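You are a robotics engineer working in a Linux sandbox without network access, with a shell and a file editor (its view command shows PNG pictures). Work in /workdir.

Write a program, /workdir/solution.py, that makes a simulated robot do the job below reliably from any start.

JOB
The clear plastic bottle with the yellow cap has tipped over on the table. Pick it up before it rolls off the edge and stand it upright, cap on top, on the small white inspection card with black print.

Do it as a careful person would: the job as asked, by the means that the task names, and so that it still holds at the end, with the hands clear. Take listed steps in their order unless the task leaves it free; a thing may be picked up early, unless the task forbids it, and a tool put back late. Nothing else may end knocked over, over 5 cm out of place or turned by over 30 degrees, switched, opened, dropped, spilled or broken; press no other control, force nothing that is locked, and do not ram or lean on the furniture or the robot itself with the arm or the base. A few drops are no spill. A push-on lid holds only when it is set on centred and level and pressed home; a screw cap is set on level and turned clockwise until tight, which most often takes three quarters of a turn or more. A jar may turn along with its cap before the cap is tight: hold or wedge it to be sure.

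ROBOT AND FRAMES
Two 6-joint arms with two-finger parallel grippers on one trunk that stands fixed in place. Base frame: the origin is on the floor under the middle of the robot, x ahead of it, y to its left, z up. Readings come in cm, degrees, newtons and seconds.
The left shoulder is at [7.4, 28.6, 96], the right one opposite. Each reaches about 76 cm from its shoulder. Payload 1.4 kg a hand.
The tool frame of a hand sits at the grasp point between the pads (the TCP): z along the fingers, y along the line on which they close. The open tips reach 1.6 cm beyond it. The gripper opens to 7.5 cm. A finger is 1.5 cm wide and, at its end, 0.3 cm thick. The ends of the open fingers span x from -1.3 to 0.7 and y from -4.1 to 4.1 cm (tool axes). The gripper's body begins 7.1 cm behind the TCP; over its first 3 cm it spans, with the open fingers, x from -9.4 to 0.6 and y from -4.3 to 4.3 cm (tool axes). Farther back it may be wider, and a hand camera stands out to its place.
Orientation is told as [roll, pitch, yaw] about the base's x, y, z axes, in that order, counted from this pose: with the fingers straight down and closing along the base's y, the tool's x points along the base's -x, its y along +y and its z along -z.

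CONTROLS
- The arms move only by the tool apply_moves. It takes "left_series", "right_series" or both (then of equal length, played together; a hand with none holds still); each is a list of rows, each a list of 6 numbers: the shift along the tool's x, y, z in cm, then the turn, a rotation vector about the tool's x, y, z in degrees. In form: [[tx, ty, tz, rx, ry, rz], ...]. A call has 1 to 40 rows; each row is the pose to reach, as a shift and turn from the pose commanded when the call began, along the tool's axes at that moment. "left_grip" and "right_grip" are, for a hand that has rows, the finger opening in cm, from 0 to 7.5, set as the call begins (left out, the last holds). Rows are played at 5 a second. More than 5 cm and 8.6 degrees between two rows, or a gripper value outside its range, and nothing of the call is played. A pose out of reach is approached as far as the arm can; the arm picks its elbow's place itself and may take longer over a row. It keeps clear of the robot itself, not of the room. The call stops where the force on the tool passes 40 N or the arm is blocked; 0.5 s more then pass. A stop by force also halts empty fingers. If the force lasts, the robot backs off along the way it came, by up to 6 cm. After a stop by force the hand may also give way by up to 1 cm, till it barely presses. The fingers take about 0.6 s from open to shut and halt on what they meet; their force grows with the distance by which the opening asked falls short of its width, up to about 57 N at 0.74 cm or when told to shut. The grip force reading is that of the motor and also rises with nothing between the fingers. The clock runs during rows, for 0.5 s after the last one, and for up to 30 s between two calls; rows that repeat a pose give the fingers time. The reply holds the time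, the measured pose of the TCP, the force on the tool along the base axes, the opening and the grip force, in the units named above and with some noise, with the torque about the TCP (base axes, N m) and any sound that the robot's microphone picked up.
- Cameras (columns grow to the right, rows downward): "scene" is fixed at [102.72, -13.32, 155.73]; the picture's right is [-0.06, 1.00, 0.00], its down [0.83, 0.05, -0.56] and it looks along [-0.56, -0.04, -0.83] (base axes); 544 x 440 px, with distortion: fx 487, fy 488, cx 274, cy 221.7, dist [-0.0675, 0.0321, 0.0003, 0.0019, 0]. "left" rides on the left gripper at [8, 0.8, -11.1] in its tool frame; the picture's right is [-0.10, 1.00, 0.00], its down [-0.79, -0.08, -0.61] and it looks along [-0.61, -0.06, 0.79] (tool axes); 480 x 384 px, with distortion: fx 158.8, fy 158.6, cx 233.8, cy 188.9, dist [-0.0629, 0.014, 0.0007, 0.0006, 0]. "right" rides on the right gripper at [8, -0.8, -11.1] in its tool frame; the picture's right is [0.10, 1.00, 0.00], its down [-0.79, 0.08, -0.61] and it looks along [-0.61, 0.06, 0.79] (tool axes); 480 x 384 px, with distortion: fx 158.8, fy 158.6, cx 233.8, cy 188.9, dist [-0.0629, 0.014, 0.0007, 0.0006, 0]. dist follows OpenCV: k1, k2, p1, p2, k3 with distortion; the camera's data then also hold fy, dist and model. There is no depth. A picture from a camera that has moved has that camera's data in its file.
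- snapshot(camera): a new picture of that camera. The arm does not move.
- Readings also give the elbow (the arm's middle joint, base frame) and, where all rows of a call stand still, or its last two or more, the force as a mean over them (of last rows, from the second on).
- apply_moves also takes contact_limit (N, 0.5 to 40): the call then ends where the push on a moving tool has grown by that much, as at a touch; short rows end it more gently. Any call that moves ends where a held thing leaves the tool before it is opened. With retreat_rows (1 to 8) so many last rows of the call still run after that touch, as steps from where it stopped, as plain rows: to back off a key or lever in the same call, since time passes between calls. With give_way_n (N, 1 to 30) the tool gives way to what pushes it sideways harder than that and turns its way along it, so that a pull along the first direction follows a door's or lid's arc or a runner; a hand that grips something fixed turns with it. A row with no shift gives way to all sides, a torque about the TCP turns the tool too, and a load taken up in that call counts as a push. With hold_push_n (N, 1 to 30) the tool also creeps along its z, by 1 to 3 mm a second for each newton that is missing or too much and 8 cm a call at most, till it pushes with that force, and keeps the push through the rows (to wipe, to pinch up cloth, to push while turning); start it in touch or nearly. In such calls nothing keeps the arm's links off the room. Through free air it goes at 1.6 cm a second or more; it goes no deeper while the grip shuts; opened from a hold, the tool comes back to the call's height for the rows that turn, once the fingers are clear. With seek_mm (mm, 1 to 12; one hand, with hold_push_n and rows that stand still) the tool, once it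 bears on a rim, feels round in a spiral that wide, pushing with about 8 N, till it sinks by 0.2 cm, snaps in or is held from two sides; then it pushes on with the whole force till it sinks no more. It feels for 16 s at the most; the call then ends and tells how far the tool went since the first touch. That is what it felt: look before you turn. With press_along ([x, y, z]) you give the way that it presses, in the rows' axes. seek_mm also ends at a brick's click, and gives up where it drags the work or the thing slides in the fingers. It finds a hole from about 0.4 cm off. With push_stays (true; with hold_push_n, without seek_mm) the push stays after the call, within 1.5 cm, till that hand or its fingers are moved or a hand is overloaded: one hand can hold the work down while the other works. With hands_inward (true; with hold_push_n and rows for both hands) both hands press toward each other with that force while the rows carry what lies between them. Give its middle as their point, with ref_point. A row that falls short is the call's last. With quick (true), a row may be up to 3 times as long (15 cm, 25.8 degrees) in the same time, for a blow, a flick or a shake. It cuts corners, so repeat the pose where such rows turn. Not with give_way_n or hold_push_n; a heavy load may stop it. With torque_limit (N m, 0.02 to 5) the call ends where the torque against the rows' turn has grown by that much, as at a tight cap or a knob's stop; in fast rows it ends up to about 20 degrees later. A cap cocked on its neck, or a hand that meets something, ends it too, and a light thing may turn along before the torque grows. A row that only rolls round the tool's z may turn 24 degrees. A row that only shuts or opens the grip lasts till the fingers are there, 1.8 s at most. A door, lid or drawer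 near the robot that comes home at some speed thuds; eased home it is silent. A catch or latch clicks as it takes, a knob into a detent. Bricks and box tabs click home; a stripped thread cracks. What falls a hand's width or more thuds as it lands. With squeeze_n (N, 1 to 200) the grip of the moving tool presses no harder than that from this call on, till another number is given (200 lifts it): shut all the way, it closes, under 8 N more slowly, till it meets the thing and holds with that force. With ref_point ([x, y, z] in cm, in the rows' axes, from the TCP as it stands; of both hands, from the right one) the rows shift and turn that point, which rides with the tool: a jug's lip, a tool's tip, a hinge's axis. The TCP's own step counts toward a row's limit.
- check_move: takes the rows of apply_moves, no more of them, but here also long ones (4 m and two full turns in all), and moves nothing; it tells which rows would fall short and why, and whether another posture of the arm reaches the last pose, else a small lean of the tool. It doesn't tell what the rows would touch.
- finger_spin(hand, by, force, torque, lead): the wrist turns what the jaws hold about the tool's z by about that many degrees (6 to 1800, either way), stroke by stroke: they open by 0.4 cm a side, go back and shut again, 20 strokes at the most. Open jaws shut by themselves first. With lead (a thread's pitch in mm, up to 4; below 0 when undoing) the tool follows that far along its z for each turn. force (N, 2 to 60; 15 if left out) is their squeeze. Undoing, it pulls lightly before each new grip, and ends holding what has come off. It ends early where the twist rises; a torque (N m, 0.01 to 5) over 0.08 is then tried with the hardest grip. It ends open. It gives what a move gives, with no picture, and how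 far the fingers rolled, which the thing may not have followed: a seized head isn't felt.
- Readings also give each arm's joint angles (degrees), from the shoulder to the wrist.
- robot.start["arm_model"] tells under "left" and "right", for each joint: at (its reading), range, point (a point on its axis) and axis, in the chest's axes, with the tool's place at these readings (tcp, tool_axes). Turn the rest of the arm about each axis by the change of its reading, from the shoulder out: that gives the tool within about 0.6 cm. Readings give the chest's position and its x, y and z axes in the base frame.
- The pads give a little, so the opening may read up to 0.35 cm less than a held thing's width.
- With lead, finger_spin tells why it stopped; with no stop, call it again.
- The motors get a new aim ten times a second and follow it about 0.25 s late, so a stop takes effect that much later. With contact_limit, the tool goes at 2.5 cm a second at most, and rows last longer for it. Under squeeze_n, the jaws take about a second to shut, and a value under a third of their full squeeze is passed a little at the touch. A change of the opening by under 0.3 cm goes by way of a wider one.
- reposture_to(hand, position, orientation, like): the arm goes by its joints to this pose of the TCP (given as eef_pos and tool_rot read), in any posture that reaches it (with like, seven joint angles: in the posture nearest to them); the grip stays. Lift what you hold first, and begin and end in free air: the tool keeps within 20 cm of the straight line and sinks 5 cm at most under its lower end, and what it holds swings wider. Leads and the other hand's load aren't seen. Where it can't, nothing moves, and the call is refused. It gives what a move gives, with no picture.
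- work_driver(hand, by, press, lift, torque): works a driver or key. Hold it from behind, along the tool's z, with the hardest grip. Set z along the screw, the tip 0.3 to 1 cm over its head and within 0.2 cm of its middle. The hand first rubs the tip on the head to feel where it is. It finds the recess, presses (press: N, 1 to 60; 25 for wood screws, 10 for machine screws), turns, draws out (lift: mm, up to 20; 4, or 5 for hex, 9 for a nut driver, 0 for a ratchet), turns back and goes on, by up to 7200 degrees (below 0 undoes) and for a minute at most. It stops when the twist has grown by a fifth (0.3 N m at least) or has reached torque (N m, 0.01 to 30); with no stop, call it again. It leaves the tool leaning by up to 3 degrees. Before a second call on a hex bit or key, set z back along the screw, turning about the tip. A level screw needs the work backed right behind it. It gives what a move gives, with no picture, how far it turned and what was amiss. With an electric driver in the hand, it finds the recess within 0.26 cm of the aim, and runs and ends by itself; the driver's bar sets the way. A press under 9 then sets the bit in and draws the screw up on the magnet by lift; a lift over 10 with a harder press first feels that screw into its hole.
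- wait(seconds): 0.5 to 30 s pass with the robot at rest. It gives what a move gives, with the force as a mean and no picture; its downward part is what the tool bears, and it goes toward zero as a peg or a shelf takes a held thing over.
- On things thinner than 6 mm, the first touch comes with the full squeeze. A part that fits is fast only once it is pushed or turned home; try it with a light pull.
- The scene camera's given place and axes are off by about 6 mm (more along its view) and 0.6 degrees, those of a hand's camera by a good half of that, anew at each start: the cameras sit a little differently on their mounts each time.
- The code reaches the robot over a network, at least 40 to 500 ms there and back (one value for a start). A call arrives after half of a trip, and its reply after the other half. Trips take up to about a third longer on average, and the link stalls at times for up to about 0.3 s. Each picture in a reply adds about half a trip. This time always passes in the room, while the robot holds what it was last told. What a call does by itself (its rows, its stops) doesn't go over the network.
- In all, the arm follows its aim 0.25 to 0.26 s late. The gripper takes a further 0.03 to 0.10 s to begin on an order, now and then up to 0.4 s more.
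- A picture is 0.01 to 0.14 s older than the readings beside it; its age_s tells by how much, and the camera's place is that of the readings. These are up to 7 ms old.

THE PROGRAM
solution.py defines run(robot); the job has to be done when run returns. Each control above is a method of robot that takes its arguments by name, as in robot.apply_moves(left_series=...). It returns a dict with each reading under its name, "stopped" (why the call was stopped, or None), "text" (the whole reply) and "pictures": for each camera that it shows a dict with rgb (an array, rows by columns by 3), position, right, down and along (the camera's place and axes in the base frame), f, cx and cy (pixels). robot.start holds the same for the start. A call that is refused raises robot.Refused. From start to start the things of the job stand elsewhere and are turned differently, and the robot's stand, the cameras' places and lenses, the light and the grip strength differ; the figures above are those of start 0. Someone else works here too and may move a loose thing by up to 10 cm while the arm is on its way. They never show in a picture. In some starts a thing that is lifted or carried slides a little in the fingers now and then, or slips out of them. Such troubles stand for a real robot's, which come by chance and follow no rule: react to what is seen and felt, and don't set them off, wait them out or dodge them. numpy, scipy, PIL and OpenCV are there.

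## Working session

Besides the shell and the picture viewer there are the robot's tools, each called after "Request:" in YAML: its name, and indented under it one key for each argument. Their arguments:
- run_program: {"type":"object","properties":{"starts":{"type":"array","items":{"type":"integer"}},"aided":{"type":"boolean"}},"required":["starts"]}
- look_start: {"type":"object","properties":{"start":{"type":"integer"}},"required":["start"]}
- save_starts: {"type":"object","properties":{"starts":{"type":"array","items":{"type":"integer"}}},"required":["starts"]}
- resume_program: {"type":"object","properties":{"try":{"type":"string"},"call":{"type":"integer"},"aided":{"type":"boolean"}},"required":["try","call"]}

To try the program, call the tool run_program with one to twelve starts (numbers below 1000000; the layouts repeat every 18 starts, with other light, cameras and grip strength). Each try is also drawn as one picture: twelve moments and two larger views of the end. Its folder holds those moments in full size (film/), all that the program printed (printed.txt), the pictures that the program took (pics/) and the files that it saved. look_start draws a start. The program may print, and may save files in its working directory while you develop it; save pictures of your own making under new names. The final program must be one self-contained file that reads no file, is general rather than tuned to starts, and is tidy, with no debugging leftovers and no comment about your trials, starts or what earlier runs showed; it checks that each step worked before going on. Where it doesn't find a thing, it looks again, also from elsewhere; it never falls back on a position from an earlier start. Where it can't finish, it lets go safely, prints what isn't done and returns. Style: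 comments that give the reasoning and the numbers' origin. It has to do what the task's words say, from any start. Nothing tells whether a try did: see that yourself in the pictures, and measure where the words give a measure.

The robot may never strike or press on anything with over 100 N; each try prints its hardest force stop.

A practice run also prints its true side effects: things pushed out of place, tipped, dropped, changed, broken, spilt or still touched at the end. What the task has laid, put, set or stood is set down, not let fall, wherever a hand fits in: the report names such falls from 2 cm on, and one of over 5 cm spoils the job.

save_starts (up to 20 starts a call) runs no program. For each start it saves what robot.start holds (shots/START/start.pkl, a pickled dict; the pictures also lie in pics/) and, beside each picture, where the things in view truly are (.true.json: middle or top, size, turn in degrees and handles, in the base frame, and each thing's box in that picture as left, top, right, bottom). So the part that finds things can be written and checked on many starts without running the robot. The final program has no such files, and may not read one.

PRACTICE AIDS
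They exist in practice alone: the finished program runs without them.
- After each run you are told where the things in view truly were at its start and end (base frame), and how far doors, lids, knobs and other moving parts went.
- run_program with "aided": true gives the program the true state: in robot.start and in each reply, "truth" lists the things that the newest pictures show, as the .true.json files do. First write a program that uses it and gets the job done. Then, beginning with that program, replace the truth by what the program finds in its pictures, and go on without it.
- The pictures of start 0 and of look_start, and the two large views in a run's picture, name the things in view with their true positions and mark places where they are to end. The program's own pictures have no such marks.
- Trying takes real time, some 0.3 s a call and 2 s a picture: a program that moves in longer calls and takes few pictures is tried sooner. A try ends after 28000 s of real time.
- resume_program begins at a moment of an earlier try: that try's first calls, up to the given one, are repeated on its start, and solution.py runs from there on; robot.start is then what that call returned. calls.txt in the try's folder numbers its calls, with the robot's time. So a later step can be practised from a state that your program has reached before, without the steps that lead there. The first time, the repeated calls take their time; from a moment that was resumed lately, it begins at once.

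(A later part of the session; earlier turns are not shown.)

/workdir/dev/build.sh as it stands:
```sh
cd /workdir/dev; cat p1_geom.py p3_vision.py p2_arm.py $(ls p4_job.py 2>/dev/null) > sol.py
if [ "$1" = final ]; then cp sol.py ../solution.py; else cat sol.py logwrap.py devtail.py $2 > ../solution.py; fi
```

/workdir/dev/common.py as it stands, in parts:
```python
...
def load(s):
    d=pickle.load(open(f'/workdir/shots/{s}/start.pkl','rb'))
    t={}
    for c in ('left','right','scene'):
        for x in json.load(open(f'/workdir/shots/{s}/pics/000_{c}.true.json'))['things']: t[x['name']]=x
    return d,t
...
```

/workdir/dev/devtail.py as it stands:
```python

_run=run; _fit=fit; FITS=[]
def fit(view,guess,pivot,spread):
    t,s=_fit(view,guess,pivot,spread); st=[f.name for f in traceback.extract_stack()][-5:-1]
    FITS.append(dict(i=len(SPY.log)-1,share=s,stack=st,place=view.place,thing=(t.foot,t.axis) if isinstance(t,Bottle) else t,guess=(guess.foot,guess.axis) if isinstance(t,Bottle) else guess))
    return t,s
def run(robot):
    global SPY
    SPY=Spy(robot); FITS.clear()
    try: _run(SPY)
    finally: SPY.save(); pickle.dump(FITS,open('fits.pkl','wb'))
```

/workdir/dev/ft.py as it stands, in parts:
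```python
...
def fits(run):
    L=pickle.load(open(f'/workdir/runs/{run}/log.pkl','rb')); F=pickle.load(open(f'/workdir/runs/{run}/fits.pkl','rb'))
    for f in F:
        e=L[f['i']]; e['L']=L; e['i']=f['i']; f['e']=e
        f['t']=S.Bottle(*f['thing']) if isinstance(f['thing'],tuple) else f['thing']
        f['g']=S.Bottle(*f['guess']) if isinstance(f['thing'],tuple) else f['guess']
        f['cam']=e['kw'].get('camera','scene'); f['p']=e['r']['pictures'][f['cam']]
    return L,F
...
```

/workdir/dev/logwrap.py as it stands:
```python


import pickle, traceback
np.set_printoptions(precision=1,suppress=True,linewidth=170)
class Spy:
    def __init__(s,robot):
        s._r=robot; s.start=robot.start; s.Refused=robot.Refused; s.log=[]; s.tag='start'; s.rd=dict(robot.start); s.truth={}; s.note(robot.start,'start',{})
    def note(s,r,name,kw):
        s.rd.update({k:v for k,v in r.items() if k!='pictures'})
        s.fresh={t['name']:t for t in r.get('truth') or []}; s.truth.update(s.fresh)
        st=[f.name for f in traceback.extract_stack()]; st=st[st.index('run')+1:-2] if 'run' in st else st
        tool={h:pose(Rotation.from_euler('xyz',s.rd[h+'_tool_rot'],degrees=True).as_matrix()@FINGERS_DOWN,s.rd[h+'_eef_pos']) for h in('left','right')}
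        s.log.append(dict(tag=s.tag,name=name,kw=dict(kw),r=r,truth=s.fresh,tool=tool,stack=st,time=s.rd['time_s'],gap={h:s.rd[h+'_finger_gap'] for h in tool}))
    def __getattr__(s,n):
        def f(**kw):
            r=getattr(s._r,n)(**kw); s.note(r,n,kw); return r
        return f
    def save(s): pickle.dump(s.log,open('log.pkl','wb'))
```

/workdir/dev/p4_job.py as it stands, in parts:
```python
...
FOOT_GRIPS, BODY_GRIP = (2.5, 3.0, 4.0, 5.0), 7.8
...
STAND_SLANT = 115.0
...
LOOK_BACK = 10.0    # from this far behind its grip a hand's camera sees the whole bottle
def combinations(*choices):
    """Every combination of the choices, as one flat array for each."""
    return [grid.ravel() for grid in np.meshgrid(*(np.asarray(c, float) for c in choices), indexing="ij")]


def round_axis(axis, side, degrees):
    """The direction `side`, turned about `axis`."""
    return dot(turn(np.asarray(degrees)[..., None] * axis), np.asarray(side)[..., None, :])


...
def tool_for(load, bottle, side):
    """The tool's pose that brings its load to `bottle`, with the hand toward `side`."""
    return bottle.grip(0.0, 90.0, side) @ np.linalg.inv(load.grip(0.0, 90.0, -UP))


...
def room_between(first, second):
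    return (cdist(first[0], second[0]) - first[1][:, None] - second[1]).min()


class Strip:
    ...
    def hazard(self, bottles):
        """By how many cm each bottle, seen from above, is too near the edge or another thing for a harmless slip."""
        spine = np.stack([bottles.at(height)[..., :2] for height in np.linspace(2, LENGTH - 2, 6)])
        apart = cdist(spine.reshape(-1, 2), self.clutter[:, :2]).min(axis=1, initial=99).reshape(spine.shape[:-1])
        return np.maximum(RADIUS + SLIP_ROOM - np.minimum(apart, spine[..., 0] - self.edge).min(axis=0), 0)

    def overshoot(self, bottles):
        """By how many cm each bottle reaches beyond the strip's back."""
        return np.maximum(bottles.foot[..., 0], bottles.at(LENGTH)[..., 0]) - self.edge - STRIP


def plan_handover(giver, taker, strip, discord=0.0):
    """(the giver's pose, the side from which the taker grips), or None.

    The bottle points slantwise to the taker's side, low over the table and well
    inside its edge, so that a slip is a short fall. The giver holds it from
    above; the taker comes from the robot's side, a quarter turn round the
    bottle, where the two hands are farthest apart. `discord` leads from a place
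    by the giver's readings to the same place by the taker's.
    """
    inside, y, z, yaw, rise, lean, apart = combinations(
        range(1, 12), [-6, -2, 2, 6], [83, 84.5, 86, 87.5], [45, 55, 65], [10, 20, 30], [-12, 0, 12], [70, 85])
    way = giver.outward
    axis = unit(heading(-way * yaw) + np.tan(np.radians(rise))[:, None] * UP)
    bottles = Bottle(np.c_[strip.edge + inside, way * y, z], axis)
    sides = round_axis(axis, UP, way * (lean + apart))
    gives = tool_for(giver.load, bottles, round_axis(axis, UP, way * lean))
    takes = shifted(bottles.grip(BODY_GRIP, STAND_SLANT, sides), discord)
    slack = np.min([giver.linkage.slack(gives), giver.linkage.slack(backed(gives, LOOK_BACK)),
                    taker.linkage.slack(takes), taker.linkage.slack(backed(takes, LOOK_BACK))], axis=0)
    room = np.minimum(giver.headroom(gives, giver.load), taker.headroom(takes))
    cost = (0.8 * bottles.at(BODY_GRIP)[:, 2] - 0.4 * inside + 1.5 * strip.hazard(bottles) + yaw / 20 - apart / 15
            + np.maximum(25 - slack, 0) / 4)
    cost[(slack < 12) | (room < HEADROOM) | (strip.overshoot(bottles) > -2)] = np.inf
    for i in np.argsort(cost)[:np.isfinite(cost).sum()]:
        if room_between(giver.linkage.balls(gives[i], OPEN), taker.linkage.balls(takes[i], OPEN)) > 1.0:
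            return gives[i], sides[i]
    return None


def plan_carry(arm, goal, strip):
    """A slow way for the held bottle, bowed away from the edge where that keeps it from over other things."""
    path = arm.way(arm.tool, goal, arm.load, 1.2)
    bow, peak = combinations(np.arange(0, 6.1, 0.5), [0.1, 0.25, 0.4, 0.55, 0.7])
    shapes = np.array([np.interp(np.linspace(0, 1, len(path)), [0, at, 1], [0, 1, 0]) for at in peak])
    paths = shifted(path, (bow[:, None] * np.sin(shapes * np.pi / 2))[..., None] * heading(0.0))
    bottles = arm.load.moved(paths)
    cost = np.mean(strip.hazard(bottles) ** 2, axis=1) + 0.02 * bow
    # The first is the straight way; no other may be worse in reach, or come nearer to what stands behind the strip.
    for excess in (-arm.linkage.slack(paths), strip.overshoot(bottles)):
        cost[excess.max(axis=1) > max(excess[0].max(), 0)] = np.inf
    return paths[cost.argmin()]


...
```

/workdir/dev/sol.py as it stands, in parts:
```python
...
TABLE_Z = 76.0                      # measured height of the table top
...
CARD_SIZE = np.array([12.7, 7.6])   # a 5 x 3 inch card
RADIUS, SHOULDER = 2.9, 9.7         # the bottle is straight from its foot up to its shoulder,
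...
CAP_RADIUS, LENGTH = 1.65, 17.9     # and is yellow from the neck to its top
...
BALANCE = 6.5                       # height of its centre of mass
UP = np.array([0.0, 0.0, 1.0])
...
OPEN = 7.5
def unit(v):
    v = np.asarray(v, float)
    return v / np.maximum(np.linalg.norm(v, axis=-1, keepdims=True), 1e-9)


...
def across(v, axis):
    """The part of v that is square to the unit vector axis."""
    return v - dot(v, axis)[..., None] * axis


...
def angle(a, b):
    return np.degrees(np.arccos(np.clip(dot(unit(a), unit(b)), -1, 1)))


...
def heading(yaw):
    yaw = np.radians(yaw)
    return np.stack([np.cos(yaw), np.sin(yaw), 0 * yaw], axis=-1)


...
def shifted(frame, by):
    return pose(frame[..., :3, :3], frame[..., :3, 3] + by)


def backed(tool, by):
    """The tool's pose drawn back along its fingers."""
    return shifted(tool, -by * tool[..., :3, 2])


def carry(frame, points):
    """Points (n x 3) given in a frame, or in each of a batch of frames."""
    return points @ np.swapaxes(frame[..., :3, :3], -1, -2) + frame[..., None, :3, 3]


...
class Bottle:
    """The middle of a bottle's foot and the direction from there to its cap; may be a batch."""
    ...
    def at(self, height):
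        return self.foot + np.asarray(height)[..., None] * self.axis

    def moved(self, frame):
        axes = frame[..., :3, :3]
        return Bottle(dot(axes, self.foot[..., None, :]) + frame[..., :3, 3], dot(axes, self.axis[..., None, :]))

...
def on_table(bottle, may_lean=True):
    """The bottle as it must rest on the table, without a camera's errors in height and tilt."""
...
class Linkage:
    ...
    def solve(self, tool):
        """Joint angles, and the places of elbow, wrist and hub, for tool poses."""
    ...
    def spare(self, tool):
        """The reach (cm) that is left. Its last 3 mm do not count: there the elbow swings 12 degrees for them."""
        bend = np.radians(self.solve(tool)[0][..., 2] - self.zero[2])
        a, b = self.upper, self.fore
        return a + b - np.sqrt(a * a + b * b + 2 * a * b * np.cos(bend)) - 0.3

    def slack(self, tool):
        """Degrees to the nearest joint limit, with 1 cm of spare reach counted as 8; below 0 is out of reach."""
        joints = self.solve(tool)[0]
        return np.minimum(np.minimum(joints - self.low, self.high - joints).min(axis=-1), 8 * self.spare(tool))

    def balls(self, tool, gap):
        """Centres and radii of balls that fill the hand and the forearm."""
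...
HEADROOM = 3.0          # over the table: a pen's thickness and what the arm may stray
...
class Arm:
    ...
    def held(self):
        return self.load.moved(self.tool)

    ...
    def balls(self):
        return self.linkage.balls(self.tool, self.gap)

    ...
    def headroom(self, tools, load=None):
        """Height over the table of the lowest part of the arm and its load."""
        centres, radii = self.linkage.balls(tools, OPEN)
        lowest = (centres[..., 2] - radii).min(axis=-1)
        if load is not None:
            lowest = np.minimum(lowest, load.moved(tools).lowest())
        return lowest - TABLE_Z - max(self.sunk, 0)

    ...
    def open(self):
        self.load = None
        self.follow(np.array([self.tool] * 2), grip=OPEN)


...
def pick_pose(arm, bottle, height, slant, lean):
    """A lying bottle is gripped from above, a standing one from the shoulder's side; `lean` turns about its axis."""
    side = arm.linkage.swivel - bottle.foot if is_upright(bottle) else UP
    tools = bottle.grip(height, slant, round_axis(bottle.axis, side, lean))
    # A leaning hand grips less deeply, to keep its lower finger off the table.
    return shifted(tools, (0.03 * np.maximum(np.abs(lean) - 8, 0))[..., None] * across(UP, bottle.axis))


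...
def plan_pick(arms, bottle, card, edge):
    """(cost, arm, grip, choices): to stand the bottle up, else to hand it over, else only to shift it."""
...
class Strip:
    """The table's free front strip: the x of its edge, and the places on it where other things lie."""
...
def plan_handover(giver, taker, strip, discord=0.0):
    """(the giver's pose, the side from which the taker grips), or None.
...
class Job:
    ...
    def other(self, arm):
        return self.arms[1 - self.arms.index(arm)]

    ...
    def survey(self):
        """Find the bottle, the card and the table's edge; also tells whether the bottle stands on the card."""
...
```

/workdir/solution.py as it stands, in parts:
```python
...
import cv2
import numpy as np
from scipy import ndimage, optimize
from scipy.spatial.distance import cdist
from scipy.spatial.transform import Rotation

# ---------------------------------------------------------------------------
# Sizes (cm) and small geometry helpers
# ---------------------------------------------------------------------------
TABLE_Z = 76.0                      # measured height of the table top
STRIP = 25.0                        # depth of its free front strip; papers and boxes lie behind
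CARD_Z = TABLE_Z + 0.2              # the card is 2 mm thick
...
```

View /workdir/runs/020_start108/film.png

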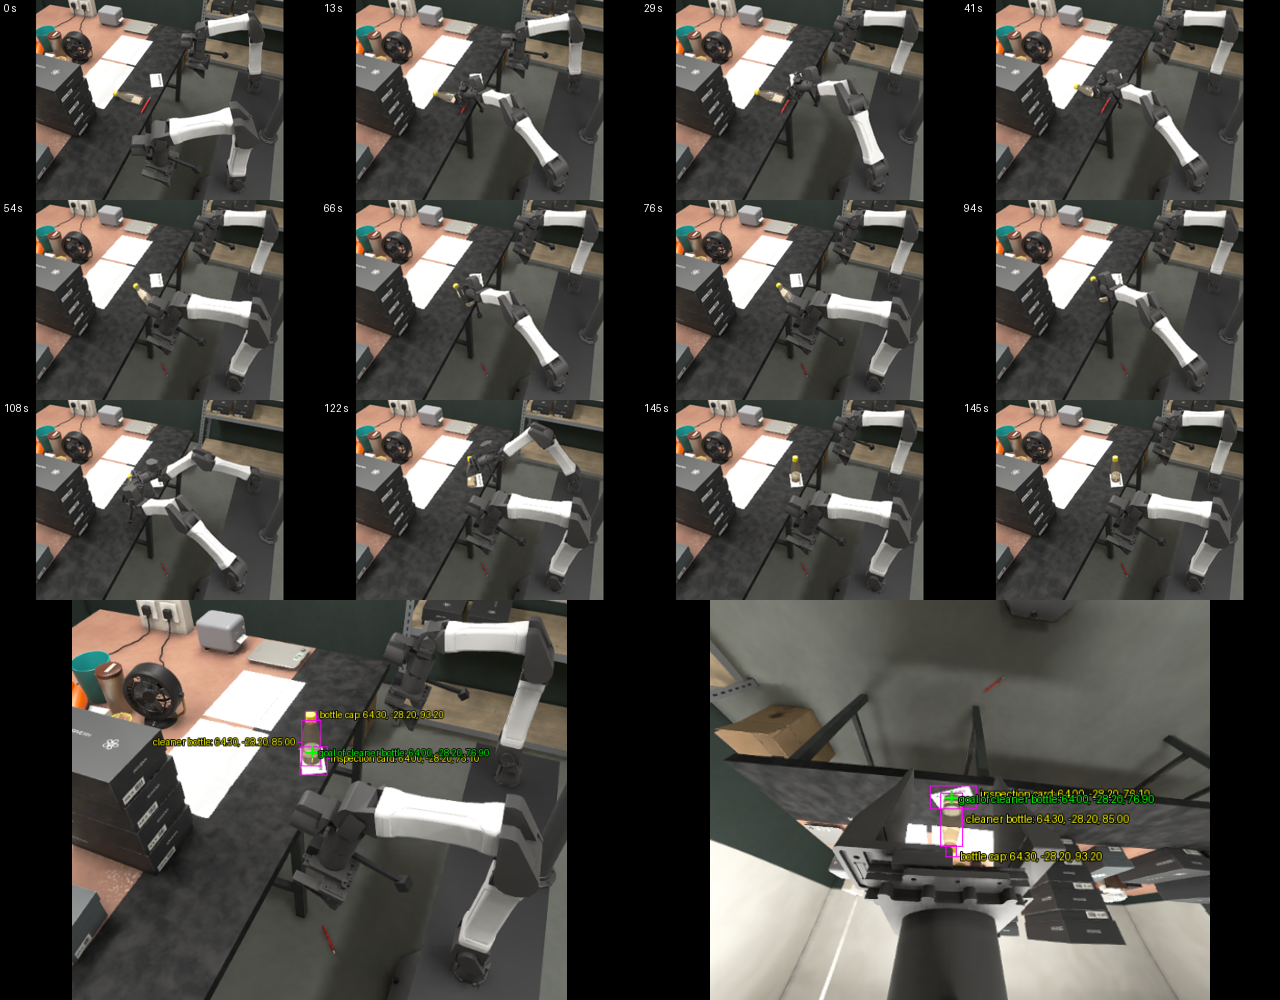

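View /workdir/runs/020_start115/film.png

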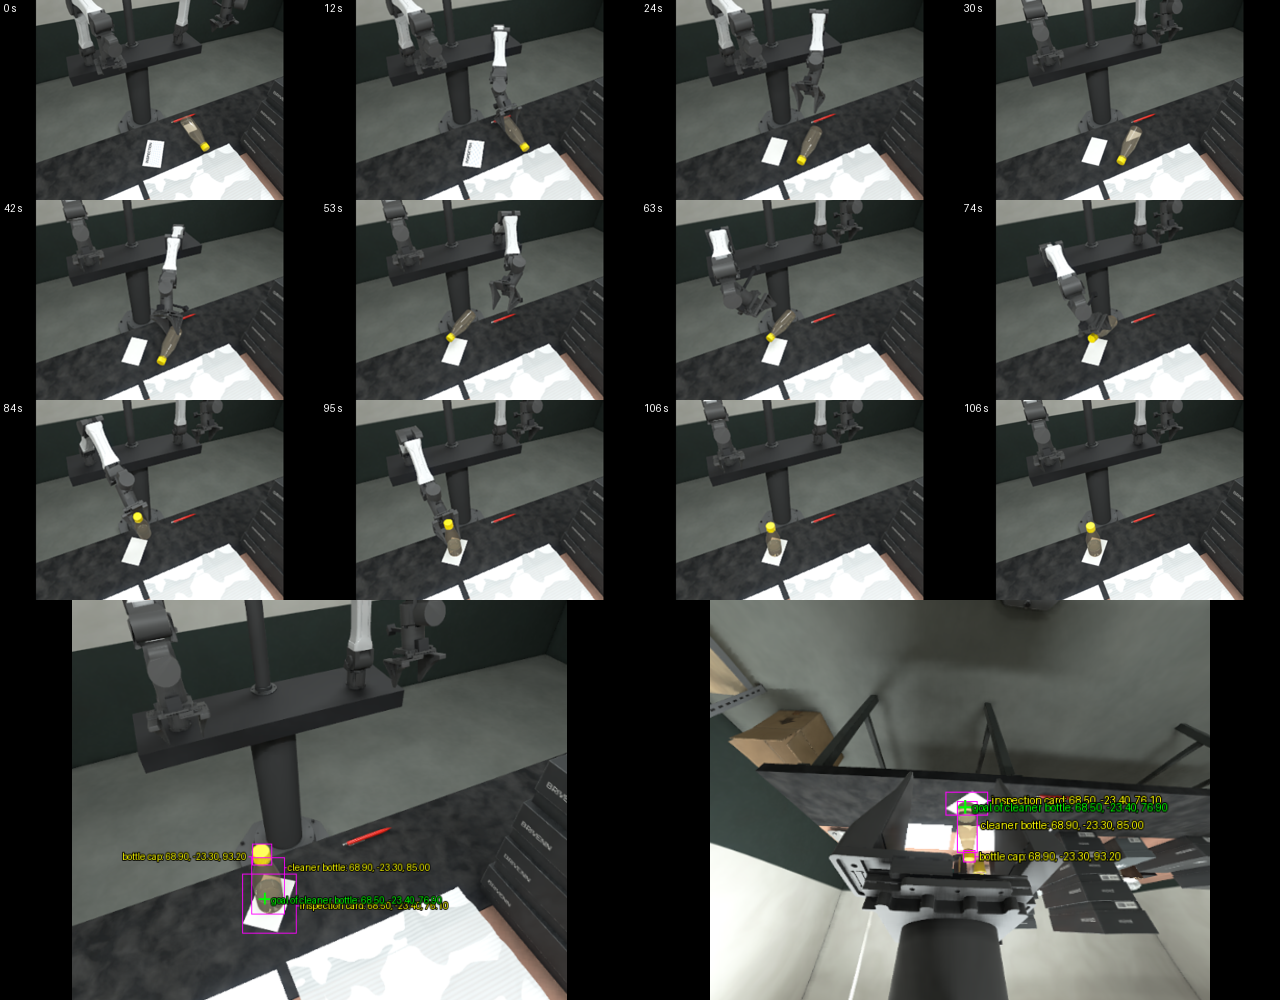

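```bash
cd /workdir/dev && cat > dr.py <<'EOF'
import pickle,glob,sys,numpy as np, sol as S
np.set_printoptions(precision=1,suppress=True,linewidth=220)
for f in sorted(sum((glob.glob(f'/workdir/runs/{p}/log.pkl') for p in sys.argv[1:]),[])):
    L=pickle.load(open(f,'rb')); held={}; forced=False
    for i,e in enumerate(L):
        if e['name']!='apply_moves': continue
        h='left' if 'left_series' in e['kw'] else 'right'; t=e['truth'].get('cleaner bottle'); T=e['tool'][h]
        if 'open' in e['stack']: held.pop(h,None); continue
        if e['kw'].get(h+'_grip')==6.6: forced=True
        ok=2<e['gap'][h]<7 and e['r'][h+'_grasp_force']>10
        if 'shut' in e['stack'] and ok and t:
            cap=[x['truth'].get('bottle cap') for x in L[max(i-3,0):i+1] if 'bottle cap' in x['truth']]
            ax=S.unit(np.subtract(cap[-1]['centre'],t['centre'])) if cap else S.unit(S.across(T[:3,2],S.UP))
            held[h]=(np.linalg.inv(T)@np.r_[t['centre'],1],T[:3,:3].T@ax,e['time']); forced=False
        elif h in held and not ok:
            c,ax,t0=held.pop(h); c=(T@c)[:3]; ax=T[:3,:3]@ax
            later=[x['truth']['cleaner bottle'] for x in L[i:i+5] if 'cleaner bottle' in x['truth']]
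            if not later or later[-1]['centre'][2]>80: continue
            d=np.subtract(later[-1]['centre'],c); n=S.unit(np.cross(S.UP,ax)); P=L[i-1]['tool'][h]; rows=len(e['kw'][h+'_series'])
            v=(T[:3,3]-P[:3,3])/rows*5
            print(f.split('/')[-2].ljust(13),str(i).rjust(3),h[0],'forced ' if forced else 'natural',c,'yaw %4.0f rise %3.0f slant %3.0f padtilt %4.0f'%(np.degrees(np.arctan2(ax[1],ax[0])),np.degrees(np.arcsin(ax[2])),S.angle(ax,T[:3,2]),np.degrees(np.arcsin(T[2,1]*np.sign(T[:3,1]@n)))),'v_n %5.1f'%(v@n),'roll %5.1f along %5.1f'%(d@n,d@S.unit(S.across(ax,S.UP))))
EOF
python dr.py '00[7-9]_*' '0[12]?_*' | sort -k4,4 -s
```

```text
014_start10    11 l forced  [73.4  0.4 85.2] yaw  -36 rise  15 slant  43 padtilt   -2 v_n   0.1 roll   0.6 along   0.7
014_start4     11 l forced  [72.4 -3.  88.3] yaw  -36 rise  15 slant  29 padtilt    1 v_n   0.1 roll  -0.6 along   1.1
014_start6     12 l forced  [67.2 -3.2 84.7] yaw  -47 rise  11 slant  40 padtilt   -5 v_n  -0.2 roll  -0.2 along   1.3
014_start8     11 l forced  [72.6 -3.9 85.9] yaw  -37 rise  16 slant  37 padtilt    3 v_n   0.1 roll   0.0 along   0.6
017_start11    11 l forced  [72.1  6.9 85.5] yaw  -41 rise  17 slant  50 padtilt    7 v_n   0.4 roll   0.1 along   0.2
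017_start12    11 l forced  [73.1 -3.9 84.5] yaw  -31 rise   9 slant  35 padtilt   -0 v_n  -0.0 roll  -0.3 along  -0.5
017_start15    12 l forced  [72.5 -4.5 88.2] yaw  -54 rise  18 slant  35 padtilt    7 v_n   0.3 roll  -0.3 along   0.9
018_start0     29 r forced  [ 72.9 -15.2  88.2] yaw  -70 rise  42 slant 116 padtilt   47 v_n   0.2 roll  10.2 along  -3.0
008_start22     8 l natural [73.5  0.7 83.6] yaw   -1 rise   1 slant  39 padtilt   -9 v_n  -0.3 roll   0.2 along  -1.4
008_start22    24 l natural [72.1 -0.1 84.6] yaw  -16 rise   6 slant  39 padtilt   -5 v_n   0.1 roll   0.7 along  -1.2
008_start27     7 l natural [78.4 21.7 83.2] yaw    2 rise   1 slant  41 padtilt   -4 v_n  -0.1 roll   0.1 along  -1.3
008_start27    21 l natural [74.4  5.8 86.3] yaw  -32 rise  13 slant  41 padtilt    4 v_n  -3.5 roll   3.7 along  -2.7
008_start27    34 l natural [72.6 -1.5 86.2] yaw  -46 rise  18 slant  44 padtilt    8 v_n  -2.4 roll   5.5 along  -4.5
009_start27     8 l natural [74.5  5.3 86.3] yaw  -33 rise  15 slant  41 padtilt    3 v_n  -4.1 roll   5.2 along  -3.2
010_start28     8 l natural [71.9  1.  86.1] yaw  -39 rise  16 slant  49 padtilt    4 v_n  -1.9 roll   4.7 along  -3.5
010_start28    21 l natural [72.1  1.  86. ] yaw  -35 rise  13 slant  47 padtilt    2 v_n  -1.1 roll   1.6 along  -1.6
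010_start28    34 l natural [70.2 -1.5 87.8] yaw  -63 rise  18 slant  43 padtilt    9 v_n  -0.5 roll   2.1 along  -3.1
010_start34     8 l natural [69.3 11.5 85.9] yaw  -29 rise  14 slant  53 padtilt    2 v_n  -2.3 roll  -0.1 along  -2.8
011_start27     8 l natural [72.8  3.3 86.2] yaw  -46 rise  11 slant  35 padtilt    9 v_n  -4.5 roll   6.9 along  -5.1
011_start28     7 l natural [73.  12.7 82. ] yaw    1 rise  -0 slant  43 padtilt   -0 v_n  -0.1 roll  -0.1 along   0.0
012_start51     8 l natural [74.3 -0.3 85.2] yaw  -34 rise   9 slant  33 padtilt    3 v_n   0.2 roll   3.3 along  -2.7
013_start9      7 l natural [78.6 21.5 83.7] yaw    2 rise   2 slant  38 padtilt   -0 v_n  -0.2 roll   0.7 along  -1.3
014_start7      9 l natural [71.6 -4.4 86.3] yaw  -24 rise  14 slant  39 padtilt   -3 v_n  -2.6 roll   1.8 along  -1.5
015_start9      7 l natural [78.7 21.6 83.9] yaw    1 rise   2 slant  38 padtilt   -0 v_n  -0.2 roll   0.2 along  -1.4
015_start9     20 l natural [78.9 15.4 83.2] yaw  -13 rise   5 slant  38 padtilt    1 v_n  -4.0 roll  -1.7 along  -1.3
017_start16     8 l natural [68.9 18.8 84.3] yaw   -9 rise   6 slant  54 padtilt    0 v_n  -3.7 roll  -0.5 along  -1.6
017_start20     9 l natural [74.  -3.7 87.4] yaw  -21 rise   7 slant  24 padtilt   -0 v_n   0.1 roll -10.4 along  -1.5
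017_start20    21 l natural [ 69.  -13.5  82.9] yaw  -19 rise   1 slant  24 padtilt   -4 v_n  -0.1 roll   0.4 along  -1.0
019_start14     7 l natural [73.5 11.7 83.4] yaw   -0 rise   1 slant  41 padtilt   -1 v_n  -0.2 roll  -0.6 along  -1.3
019_start14    19 l natural [73.1 10.9 83.8] yaw   -1 rise   2 slant  44 padtilt   -1 v_n  -0.3 roll   0.8 along  -1.5
020_start108    7 l natural [72.7 -6.1 81.7] yaw    0 rise  -1 slant  24 padtilt   -8 v_n  -0.0 roll  -1.2 along  -0.4
020_start108   24 l natural [73.7 -4.6 87.2] yaw  -42 rise   8 slant  24 padtilt   -4 v_n   2.2 roll -10.5 along  -1.8
020_start108   35 l natural [ 66.2 -11.6  83.6] yaw  -35 rise   2 slant  33 padtilt   -0 v_n   0.0 roll  -1.8 along  -1.5
020_start115   11 l natural [ 69.4 -12.4  87.6] yaw  -50 rise  14 slant  32 padtilt   11 v_n  -3.4 roll   5.1 along   0.2
020_start115   27 l natural [70.2 -9.9 88.1] yaw  -65 rise  21 slant  36 padtilt   12 v_n  -0.1 roll -13.3 along   1.4
020_start118    9 l natural [73.8  4.6 84. ] yaw  -25 rise  10 slant  42 padtilt    1 v_n  -2.5 roll   4.5 along   0.1
```

```bash
cd /workdir/dev && cat > ev10.py <<'EOF'
import pickle,time,os,numpy as np, sol as S
from common import load
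np.set_printoptions(precision=1,suppress=True,linewidth=190)
class R: pass
if not os.path.exists('/tmp/sv.pkl'):
    out={}
    for n in range(18):
        r=R(); r.start,t=load(n); j=S.Job(r); b,_=j.survey(); out[n]=(b.foot,b.axis,j.card,j.edge,j.strip.clutter,t['cleaner bottle']['centre'])
    pickle.dump(out,open('/tmp/sv.pkl','wb'))
D=pickle.load(open('/tmp/sv.pkl','rb')); Z=[]
for n in range(18):
    r=R(); r.start,t=load(n); j=S.Job(r); f,a,j.card,j.edge,cl,c=D[n]; b=S.on_table(S.Bottle(f,a))
    pen=b.at(9.)+np.c_[np.full(14,-11.3),np.arange(-6,8.),np.zeros(14)]
    j.strip=S.Strip(j.edge,np.r_[cl,pen])
    cost,arm,grip,ch=S.plan_pick(j.arms,b,j.card,j.edge); T=S.pick_pose(arm,b,*grip); arm.load=b.moved(np.linalg.inv(T)); tk=j.other(arm)
    t0=time.time()
    try: p=S.plan_handover(arm,tk,j.strip,j.card)
    except Exception: p=S.plan_handover(arm,tk,j.strip)
    dt=time.time()-t0
    if p is None: print(n,'none'); continue
    h=arm.load.moved(p[0]); take=h.grip(S.BODY_GRIP,S.STAND_SLANT,p[1]); sp=h.at(np.linspace(2,16,8))
    dc=np.linalg.norm(np.maximum(abs(S.carry(np.linalg.inv(j.card),sp)[:,:2])-S.CARD_SIZE/2,0),axis=1).min()
    dp=S.cdist(sp[:,:2],pen[:,:2]).min(); Z.append((h.at(6.5)[2],dp,dc,sp[0,0]-j.edge))
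    print(str(n).rjust(2),'edge %.0f'%j.edge,np.array(grip),'com',h.at(6.5),'yaw %3.0f rise %2.0f side %2.0f'%(np.degrees(np.arctan2(h.axis[1],h.axis[0])),np.degrees(np.arcsin(h.axis[2])),S.angle(p[1],S.across(S.UP,h.axis))),'pad %3.0f'%np.degrees(np.arcsin(p[0][2,1])),'pen %.1f card %.1f in %.1f'%(dp,dc,sp[0,0]-j.edge),'room g %.1f t %.1f'%(arm.headroom(p[0],arm.load),tk.headroom(take)),'slack %.0f %.0f spare %.1f'%(arm.linkage.slack(p[0]),tk.linkage.slack(take),tk.linkage.spare(take)),tk.linkage.solve(take)[0].round(),'%.2f'%dt)
print(np.mean(Z,0),np.min(Z,0),np.max(Z,0)); print(tk.linkage.low,tk.linkage.high)
EOF
python ev10.py
```

```text
 0 edge 57 [ 3. 24. -8.] com [68.8  0.2 87.1] yaw -65 rise 10 side 85 pad   0 pen 6.3 card 15.1 in 9.8 room g 3.1 t 5.1 slack 29 22 spare 2.8 [ 14.  76.  54. -29.  55.  77.] 0.09
 1 edge 57 [ 5. 48. -4.] com [67.9  0.5 85.2] yaw -65 rise 20 side 97 pad  11 pen 10.9 card 0.0 in 8.8 room g 4.3 t 3.2 slack 26 26 spare 3.2 [ 14.  78.  56. -42.  53.  67.] 0.09
 2 edge 58 [ 4. 24. -8.] com [70.  -3.8 87.1] yaw -65 rise 10 side 82 pad  12 pen 5.8 card 2.9 in 9.8 room g 3.3 t 5.4 slack 21 19 spare 2.4 [ 10.  75.  51. -22.  52.  75.] 0.09
 3 edge 53 [ 5. 51.  0.] com [66.3  0.5 85.2] yaw -65 rise 20 side 97 pad  11 pen 11.2 card 9.8 in 11.8 room g 4.3 t 3.2 slack 32 38 spare 4.7 [ 15.  75.  65. -47.  54.  67.] 0.10
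 4 edge 58 [ 4. 24. -4.] com [70.1 -3.8 87.1] yaw -65 rise 10 side 82 pad  12 pen 5.4 card 0.0 in 9.8 room g 3.3 t 5.4 slack 20 18 spare 2.3 [ 10.  76.  50. -22.  52.  75.] 0.10
 5 edge 50 [ 5. 39. -8.] com [64.   0.8 84.1] yaw -55 rise 10 side 73 pad -12 pen 7.2 card 11.1 in 11.1 room g 4.1 t 3.4 slack 33 31 spare 3.9 [ 15.  71.  60. -15.  50.  70.] 0.10
 6 edge 51 [ 5. 36. -8.] com [64.1  0.8 84.1] yaw -55 rise 10 side 73 pad -12 pen 6.8 card 10.3 in 10.1 room g 3.4 t 3.4 slack 39 30 spare 3.8 [ 15.  71.  59. -14.  49.  70.] 0.09
 7 edge 56 [ 5. 39. -8.] com [68.8 -3.5 86.7] yaw -65 rise 20 side 97 pad  11 pen 6.0 card 0.2 in 10.8 room g 3.9 t 4.7 slack 22 27 spare 3.4 [ 10.  76.  58. -41.  49.  67.] 0.09
 8 edge 57 [ 5. 36. -4.] com [69.8 -3.5 86.7] yaw -65 rise 20 side 97 pad  11 pen 6.3 card 9.7 in 10.8 room g 3.2 t 4.7 slack 18 20 spare 2.4 [ 10.  79.  51. -37.  49.  67.] 0.09
 9 edge 60 [ 5. 39.  0.] com [69.  -3.5 86.7] yaw -65 rise 20 side 97 pad  11 pen 15.1 card 0.0 in 6.8 room g 3.9 t 4.7 slack 20 26 spare 3.2 [ 10.  77.  56. -40.  49.  67.] 0.10
10 edge 57 [ 5. 45.  0.] com [66.9 -3.5 85.2] yaw -65 rise 20 side 97 pad  11 pen 8.4 card 4.9 in 7.8 room g 3.9 t 3.2 slack 27 40 spare 5.0 [ 10.  74.  66. -47.  50.  67.] 0.09
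11 edge 56 [ 5. 51.  0.] com [67.3  0.5 85.2] yaw -65 rise 20 side 97 pad  11 pen 17.0 card 0.0 in 9.8 room g 4.3 t 3.2 slack 25 30 spare 3.8 [ 14.  77.  60. -44.  54.  67.] 0.10
12 edge 56 [ 4. 33. -4.] com [68.7  0.2 85.6] yaw -65 rise 10 side 82 pad  12 pen 6.3 card 1.1 in 10.8 room g 3.9 t 3.9 slack 30 22 spare 2.7 [ 14.  76.  53. -26.  56.  76.] 0.11
13 edge 58 [ 4. 33. -8.] com [69.2 -3.5 88.2] yaw -65 rise 20 side 97 pad  11 pen 5.4 card 7.6 in 9.8 room g 3.7 t 6.2 slack 30 25 spare 3.1 [ 10.  75.  56. -38.  49.  67.] 0.10
14 edge 55 [ 5. 48.  0.] com [68.   0.5 85.2] yaw -65 rise 20 side 97 pad  11 pen 7.2 card 0.0 in 10.8 room g 4.3 t 3.2 slack 25 25 spare 3.1 [ 14.  79.  56. -42.  53.  67.] 0.10
15 edge 57 [ 4. 36. -4.] com [69.3 -3.5 88.2] yaw -65 rise 20 side 97 pad  11 pen 5.8 card 0.0 in 10.8 room g 4.4 t 6.2 slack 27 25 spare 3.1 [ 10.  75.  56. -38.  49.  67.] 0.09
16 edge 52 [ 5. 51.  0.] com [66.  -3.  85.2] yaw -55 rise 20 side 97 pad  11 pen 19.7 card 0.4 in 11.1 room g 4.3 t 3.2 slack 34 25 spare 3.1 [ 10.  79.  56. -41.  39.  66.] 0.10
17 edge 56 [ 5. 45.  0.] com [66.9 -3.5 85.2] yaw -65 rise 20 side 97 pad  11 pen 8.5 card 0.0 in 8.8 room g 3.9 t 3.2 slack 28 41 spare 5.1 [ 10.  74.  67. -47.  50.  67.] 0.09
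[86.   8.9  4.1 10. ] [84.1  5.4  0.   6.8] [88.2 19.7 15.1 11.8]
[-148.  -88.    2.  -88.    2. -118.] [173. 118. 175.  88. 178. 118.]
```

```bash
cd /workdir/dev && cp p4_job.py p4_job.bak && cat > e38.py <<'EOF'
J='p4_job.py'
s=open(J).read()
a=s.index('def plan_handover'); b=s.index('def plan_carry')
s=s[:a]+'''def plan_handover(giver, taker, strip, card, discord=0.0):
    """(the giver's pose, the side from which the taker grips), or None.

    The bottle points slantwise to the taker's side, low over a bare part of the
    table and well inside its edge, so that a slip is a short and harmless fall.
    The giver holds it from above; the taker comes from the robot's side, a
    quarter turn round the bottle, where the two hands are farthest apart.
    `discord` leads from a place by the giver's readings to the same place by the taker's.
    """
    inside, y, yaw, rise, lean, apart = combinations(
        range(1, 14), range(-8, 13, 2), [45, 55, 65, 75], [0, 6, 12, 20], [-10, 0, 10], [70, 85])
    way = giver.outward
    axis = unit(heading(-way * yaw) + np.tan(np.radians(rise))[:, None] * UP)
    bottles = Bottle(np.c_[strip.edge + inside, way * y, np.full(len(y), TABLE_Z + 8)], axis)
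    sides = round_axis(axis, UP, way * (lean + apart))
    gives = tool_for(giver.load, bottles, round_axis(axis, UP, way * lean))
    takes = shifted(bottles.grip(BODY_GRIP, STAND_SLANT, sides), discord)
    # The giver has seen the table from close by, and needs a centimetre less over it.
    lift = HEADROOM - np.minimum(giver.headroom(gives, giver.load) + 1.0, taker.headroom(takes))
    gives, takes = shifted(gives, lift[:, None] * UP), shifted(takes, lift[:, None] * UP)
    slack = np.min([giver.linkage.slack(gives), giver.linkage.slack(backed(gives, LOOK_BACK)),
                    taker.linkage.slack(takes), taker.linkage.slack(backed(takes, LOOK_BACK))], axis=0)
    cost = (1.2 * (bottles.at(BALANCE)[:, 2] + lift) - 0.3 * inside + 1.5 * strip.hazard(bottles)
            + 0.8 * over_card(bottles, card) + yaw / 20 - apart / 15 + np.maximum(25 - slack, 0) / 4)
    cost[(slack < 12) | (strip.overshoot(bottles) > -2)] = np.inf
    for i in np.argsort(cost)[:np.isfinite(cost).sum()]:
        if room_between(giver.linkage.balls(gives[i], OPEN), taker.linkage.balls(takes[i], OPEN)) > 1.0:
            return gives[i], sides[i]
    return None


def over_card(bottles, card):
    """By how many cm each bottle, seen from above, is too near the card to miss it if it fell."""
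    spine = np.stack([bottles.at(height) for height in np.linspace(2, LENGTH - 2, 6)], axis=-2)
    outside = np.maximum(abs(carry(np.linalg.inv(card), spine)[..., :2]) - CARD_SIZE / 2, 0)
    return np.maximum(RADIUS + 1.5 - np.linalg.norm(outside, axis=-1).min(axis=-1), 0)


'''+s[b:]
open(J,'w').write(s)
EOF
python e38.py; sh build.sh; python ev10.py
```

```text
 0 edge 57 [ 3. 24. -8.] com [66.9  4.1 84.8] yaw -65 rise  6 side 75 pad -10 pen 6.1 card 17.8 in 7.8 room g 2.0 t 3.3 slack 31 24 spare 2.9 [ 18.  75.  55. -21.  60.  81.] 0.15
 1 edge 57 [ 5. 48. -4.] com [65.9  4.5 82.9] yaw -65 rise 20 side 71 pad  -0 pen 6.5 card 0.0 in 6.8 room g 2.0 t 3.0 slack 27 26 spare 3.3 [21. 70. 57. -9. 69. 68.] 0.15
 2 edge 58 [ 4. 24. -8.] com [68.   5.8 84.9] yaw -75 rise  6 side 80 pad  10 pen 6.0 card 12.4 in 8.5 room g 2.2 t 3.0 slack 24 30 spare 3.7 [ 22.  75.  59. -32.  73.  85.] 0.14
 3 edge 53 [ 5. 51.  0.] com [64.2  1.  83. ] yaw -55 rise 20 side 76 pad  -9 pen 9.4 card 9.4 in 9.1 room g 2.0 t 3.0 slack 28 32 spare 4.0 [ 16.  70.  61. -14.  54.  61.] 0.18
 4 edge 58 [ 4. 24. -4.] com [68.1  5.8 84.9] yaw -75 rise  6 side 80 pad  10 pen 4.7 card 4.5 in 8.5 room g 2.2 t 3.0 slack 23 29 spare 3.6 [ 22.  75.  59. -32.  73.  85.] 0.15
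 5 edge 50 [ 5. 39. -8.] com [65.  -1.2 83.8] yaw -55 rise 12 side 75 pad -10 pen 7.8 card 9.6 in 12.1 room g 3.2 t 3.0 slack 28 28 spare 3.6 [ 12.  72.  58. -15.  48.  67.] 0.14
 6 edge 51 [ 5. 36. -8.] com [65.1 -1.2 83.8] yaw -55 rise 12 side 75 pad -10 pen 7.1 card 8.8 in 11.1 room g 2.5 t 3.0 slack 34 28 spare 3.4 [ 12.  72.  58. -15.  48.  67.] 0.14
 7 edge 56 [ 5. 39. -8.] com [67.8  6.1 84.9] yaw -75 rise 20 side 95 pad   9 pen 5.7 card 7.3 in 10.5 room g 2.1 t 3.0 slack 27 31 spare 3.9 [ 22.  76.  60. -42.  72.  68.] 0.15
 8 edge 57 [ 5. 36. -4.] com [68.8  6.1 85.5] yaw -75 rise 20 side 95 pad   9 pen 6.0 card 17.7 in 10.5 room g 2.0 t 3.6 slack 22 24 spare 3.0 [ 22.  78.  55. -39.  72.  68.] 0.13
 9 edge 60 [ 5. 39.  0.] com [68.   4.1 84.9] yaw -75 rise 20 side 95 pad   9 pen 7.3 card 6.5 in 6.5 room g 2.1 t 3.0 slack 23 35 spare 4.4 [ 20.  75.  63. -44.  70.  68.] 0.14
10 edge 57 [ 5. 45.  0.] com [66.9 -3.5 83.5] yaw -65 rise 20 side 81 pad   9 pen 8.4 card 4.9 in 7.8 room g 2.2 t 3.0 slack 25 42 spare 5.3 [ 12.  68.  67. -25.  57.  64.] 0.13
11 edge 56 [ 5. 51.  0.] com [63.3 -3.9 83.5] yaw -75 rise 20 side 81 pad   9 pen 20.4 card 2.4 in 6.5 room g 2.6 t 3.0 slack 26 47 spare 11.1 [ 15.  58.  91. -41.  69.  69.] 0.14
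12 edge 56 [ 4. 33. -4.] com [67.6  5.9 84.3] yaw -75 rise 12 side 80 pad  10 pen 6.6 card 6.7 in 10.5 room g 2.1 t 3.0 slack 26 32 spare 4.0 [ 22.  73.  61. -29.  75.  79.] 0.14
13 edge 58 [ 4. 33. -8.] com [69.2  6.1 86.5] yaw -75 rise 20 side 95 pad   9 pen 6.3 card 16.7 in 10.5 room g 2.0 t 4.6 slack 24 22 spare 2.7 [ 22.  78.  53. -36.  71.  68.] 0.16
14 edge 55 [ 5. 48.  0.] com [67.   6.1 83.5] yaw -75 rise 20 side 81 pad   9 pen 6.6 card 3.0 in 10.5 room g 2.6 t 3.0 slack 22 35 spare 4.3 [ 24.  71.  63. -26.  78.  72.] 0.16
15 edge 57 [ 4. 36. -4.] com [69.3  6.1 85.8] yaw -75 rise 20 side 95 pad   9 pen 6.5 card 5.3 in 11.5 room g 2.0 t 3.9 slack 21 21 spare 2.6 [ 22.  79.  52. -37.  71.  68.] 0.15
16 edge 52 [ 5. 51.  0.] com [62.8 -6.3 83. ] yaw -45 rise 20 side 76 pad  -9 pen 22.5 card 5.4 in 7.3 room g 2.0 t 3.0 slack 33 29 spare 3.7 [ 8. 69. 59. -2. 38. 47.] 0.15
17 edge 56 [ 5. 45.  0.] com [64.8 -3.  83.3] yaw -55 rise 20 side 76 pad  -9 pen 7.5 card 0.0 in 6.1 room g 2.0 t 3.3 slack 28 35 spare 4.4 [ 12.  68.  63. -13.  50.  58.] 0.14
[84.3  8.4  7.7  9. ] [82.9  4.7  0.   6.1] [86.5 22.5 17.8 12.1]
[-148.  -88.    2.  -88.    2. -118.] [173. 118. 175.  88. 178. 118.]
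```

```bash
cd /workdir/dev && python - <<'EOF'
import pickle,numpy as np
np.set_printoptions(precision=2,suppress=True,linewidth=200)
for run,i in(('020_start115',27),('020_start108',24),('017_start20',9),('020_start115',11),('020_start118',9),('020_start108',7)):
    L=pickle.load(open(f'/workdir/runs/{run}/log.pkl','rb')); e=L[i]
    print(run,i,L[i-1]['time'],e['time'],L[i-1]['truth'].get('cleaner bottle')); print(np.array(e['kw']['left_series'])); print(e['r']['text'][:420].replace('\n',' | '))
L=pickle.load(open('/workdir/runs/020_start115/log.pkl','rb'))
open('/workdir/solution.py','w').write('''
import numpy as np
ROWS=%r
def show(r):
    t={x['name']:x for x in r['truth']}; b=t.get('cleaner bottle',{}); print(r['time_s'],r['left_eef_pos'],r['left_finger_gap'],r['left_grasp_force'],b.get('centre'),b.get('tilt'),t.get('bottle cap',{}).get('centre'),r['stopped'])
def run(robot):
    show(robot.apply_moves(left_series=ROWS))
    show(robot.apply_moves(left_series=[[0]*6],left_grip=5.9))
    for _ in range(4): show(robot.apply_moves(left_series=[[0]*6],left_grip=0))
'''%L[27]['kw']['left_series'])
EOF
```

```text
020_start115 27 48.0 50.4 {'name': 'cleaner bottle', 'centre': [71.2, -10.0, 84.9], 'size': [5.8, 5.8, 17.6], 'yaw': -167.0, 'tilt': 77, 'foot_top_z': [78.9, 90.9]}
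[[-0.3   0.04 -0.23  1.62 -2.11 -1.07]
 [-0.55  0.07 -0.44  3.26 -4.19 -2.15]
 [ 0.24 -0.32 -0.44  5.24 -5.52 -3.73]
 [ 0.24 -0.32 -0.44  5.24 -5.52 -3.73]]
time_s: 50.4 | left_eef_pos: [67.81, -4.15, 86.27] | left_tool_rot: [40.3, -71.4, -99.4] | left_contact_force: [-1.3, -0.5, 0.5] | left_wrist_torque: [0.0, 0.05, 0.03] | left_finger_gap: 0.0 | left_grasp_force: 45.8 | left_joint angles: [22.5, 68.8, 0.0, 55.6, -17.3, 56.1, -22.0] | left_elbow: [30.8, 19.86, 105.69] | right_eef_pos: [33.99, -30.08, 100.23] | right_tool_rot: [0.0, -15.7, 0.2] | right_contact_force: [0.7, -0.8, -0.1] | right_w
020_start108 24 44.2 46.8 {'name': 'cleaner bottle', 'centre': [73.2, -5.3, 84.9], 'size': [5.8, 5.8, 17.6], 'yaw': -116.0, 'tilt': 87, 'foot_top_z': [80.5, 89.2]}
[[-0.13  0.47 -0.16  2.6  -0.24  1.29]
 [-0.25  0.94 -0.33  5.2  -0.48  2.58]
 [-0.36  1.4  -0.5   7.8  -0.71  3.87]
 [-0.22  1.9  -0.49 10.4  -0.91  5.15]
 [ 0.98  2.45 -0.47 13.    0.19  6.08]]
time_s: 46.8 | left_eef_pos: [69.04, -0.69, 86.52] | left_tool_rot: [-12.8, -73.8, -30.0] | left_contact_force: [0.2, 0.0, 0.6] | left_wrist_torque: [-0.02, -0.01, -0.03] | left_finger_gap: 0.0 | left_grasp_force: 43.6 | left_joint angles: [21.2, 65.0, 0.0, 61.5, -19.6, 68.7, -2.6] | left_elbow: [30.24, 20.66, 107.19] | right_eef_pos: [33.94, -29.92, 100.14] | right_tool_rot: [0.1, -15.7, 0.2] | right_contact_force: [-0.7, 0.3, 0.4] | right
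017_start20 9 15.2 17.9 {'name': 'cleaner bottle', 'centre': [72.7, -1.9, 83.0], 'size': [5.8, 5.8, 17.6], 'yaw': -95.0, 'tilt': 91, 'foot_top_z': [79.3, 86.8]}
[[-0.25  0.02  0.04  2.37 -0.69  1.53]
 [-0.5   0.04  0.08  4.73 -1.38  3.07]
 [-0.74  0.06  0.12  7.1  -2.07  4.6 ]
 [-0.96  0.07  0.15  9.46 -2.76  6.14]
 [-1.17  0.09  0.18 11.83 -3.44  7.68]
 [-1.37  0.11  0.2  14.19 -4.12  9.21]]
time_s: 17.9 | left_eef_pos: [68.96, -1.95, 87.07] | left_tool_rot: [-0.2, -72.9, -21.9] | left_contact_force: [0.1, -0.4, 0.0] | left_wrist_torque: [0.03, 0.02, 0.02] | left_finger_gap: 0.0 | left_grasp_force: 40.5 | left_joint angles: [28.1, 63.4, 0.0, 62.4, -18.6, 95.7, 1.8] | left_elbow: [28.53, 18.01, 107.58] | right_eef_pos: [28.17, -17.84, 102.47] | right_tool_rot: [0.4, 0.0, 0.0] | right_contact_force: [0.5, -0.6, -0.1] | right_wris
020_start115 11 18.3 20.5 {'name': 'cleaner bottle', 'centre': [72.4, -8.8, 85.1], 'size': [5.8, 5.8, 17.6], 'yaw': -122.0, 'tilt': 81, 'foot_top_z': [80.0, 90.3]}
[[-0.27 -0.65  0.17  2.1  -0.81  1.85]
 [-0.03 -1.46  0.21  4.3  -1.05  3.63]
 [-2.03 -2.08 -0.31  6.14 -3.21  5.67]
 [-2.27 -3.01 -0.54  8.23 -4.02  7.52]
 [-2.38 -3.51 -0.69  9.27 -4.42  8.45]]
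time_s: 20.5 | left_eef_pos: [67.45, -9.21, 86.33] | left_tool_rot: [31.4, -68.7, -78.3] | left_contact_force: [-0.3, -0.6, 0.2] | left_wrist_torque: [0.04, 0.05, 0.0] | left_finger_gap: 0.0 | left_grasp_force: 44.8 | left_joint angles: [30.3, 72.3, 0.0, 45.5, -9.1, 76.0, -16.1] | left_elbow: [29.31, 16.05, 103.69] | right_eef_pos: [35.64, -21.95, 97.16] | right_tool_rot: [0.4, -0.1, -0.1] | right_contact_force: [-1.2, 0.1, 1.1] | right_wri
020_start118 9 16.1 18.0 {'name': 'cleaner bottle', 'centre': [73.4, 9.8, 81.9], 'size': [5.8, 5.8, 17.6], 'yaw': -98.0, 'tilt': 87, 'foot_top_z': [77.9, 85.9]}
[[-0.21 -0.6   0.12  2.02 -1.04  1.78]
 [-0.44 -1.2   0.22  4.04 -2.09  3.57]
 [-0.37 -1.79  0.44  6.03 -2.85  5.38]
 [ 0.13 -2.35  0.86  8.02 -3.22  7.21]
 [ 0.83 -2.91  1.35 10.02 -3.42  9.04]
 [ 0.53 -3.53  1.4  12.07 -4.57 10.79]]
time_s: 18.0 | left_eef_pos: [70.23, 6.52, 83.39] | left_tool_rot: [2.8, -58.1, -26.3] | left_contact_force: [-6.9, 3.4, 2.0] | left_wrist_torque: [-0.01, 0.14, 0.06] | left_finger_gap: 5.66 | left_grasp_force: 0.2 | left_joint angles: [19.6, 65.8, 0.0, 54.1, 2.0, 87.1, -3.5] | left_elbow: [30.52, 21.49, 107.0] | right_eef_pos: [34.16, -19.53, 97.16] | right_tool_rot: [0.2, 0.3, 0.0] | right_contact_force: [0.0, -0.2, -0.8] | right_wrist_to
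020_start108 7 12.6 14.2 {'name': 'cleaner bottle', 'centre': [72.8, -6.1, 78.8], 'size': [5.8, 5.8, 17.6], 'yaw': -89.0, 'tilt': 91, 'foot_top_z': [75.2, 82.4]}
[[-1.74 -0.53 -0.45  0.59 -1.26 -0.81]
 [-3.49 -1.04 -0.94  1.18 -2.53 -1.61]
 [-4.15 -1.13 -1.27  1.18 -2.53 -1.61]
 [-4.82 -1.21 -1.6   1.18 -2.53 -1.61]
 [-5.58 -1.33 -1.95  1.23 -2.62 -1.67]]
time_s: 14.2 | left_eef_pos: [66.03, -6.37, 82.13] | left_tool_rot: [-18.2, -63.8, 17.2] | left_contact_force: [2.7, -2.9, -2.8] | left_wrist_torque: [0.08, 0.09, 0.02] | left_finger_gap: 5.75 | left_grasp_force: 0.0 | left_joint angles: [36.8, 75.1, 0.0, 42.9, 1.1, 120.3, 24.4] | left_elbow: [28.12, 13.53, 102.95] | right_eef_pos: [32.94, -21.74, 97.18] | right_tool_rot: [0.5, -0.2, -0.1] | right_contact_force: [-0.2, 0.7, -0.4] | right_wr
```

Request:
resume_program:
  try: "020_start115"
  call: 26
  aided: true

```text
start 115: the program ran to its end; ended at 55 s after 6 calls; force stops 0; side effects: check card tipped; check card was pushed out of place; cleaner bottle was dropped, not set down; picture: runs/021_start115/film.png
truly, at the start (base frame, cm): cleaner bottle middle [72.8, 3.9, 78.8], turned -90.0 degrees; inspection card middle [73.0, -16.4, 76.1], turned 148.0 degrees; pen middle [61.5, 4.6, 76.4], turned -90.0 degrees
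truly, at the end (base frame, cm): cleaner bottle middle [68.2, -11.3, 78.9], turned -147.0 degrees; inspection card middle [68.4, -23.4, 76.1], turned 142.0 degrees; pen middle [61.5, 4.6, 76.4], turned -90.0 degrees; bottle cap middle [72.6, -18.2, 78.9], turned -147.0 degrees; foam sheet middle [96.0, -4.5, 76.4], its own corners [[82.6, 15.8, 76.4], [82.5, -24.9, 76.4], [109.5, -24.9, 76.2], [109.4, 15.9, 76.1]], 100% lying open
49.9 [67.76, -4.13, 86.18] 0.0 46.1 [68.2, -11.3, 78.9] 90 [72.6, -18.2, 78.9] None
51.1 [67.77, -4.11, 86.2] 5.93 0.1 [68.2, -11.3, 78.9] 90 [72.6, -18.2, 78.9] None
52.2 [67.78, -4.11, 86.22] 0.0 42.2 [68.2, -11.3, 78.9] 90 [72.6, -18.2, 78.9] None
53.0 [67.78, -4.11, 86.23] 0.0 42.5 [68.2, -11.3, 78.9] 90 [72.6, -18.2, 78.9] None
53.8 [67.79, -4.11, 86.24] 0.0 41.5 [68.2, -11.3, 78.9] 90 [72.6, -18.2, 78.9] None
54.5 [67.8, -4.11, 86.25] 0.0 42.2 [68.2, -11.3, 78.9] 90 [72.6, -18.2, 78.9] None
```

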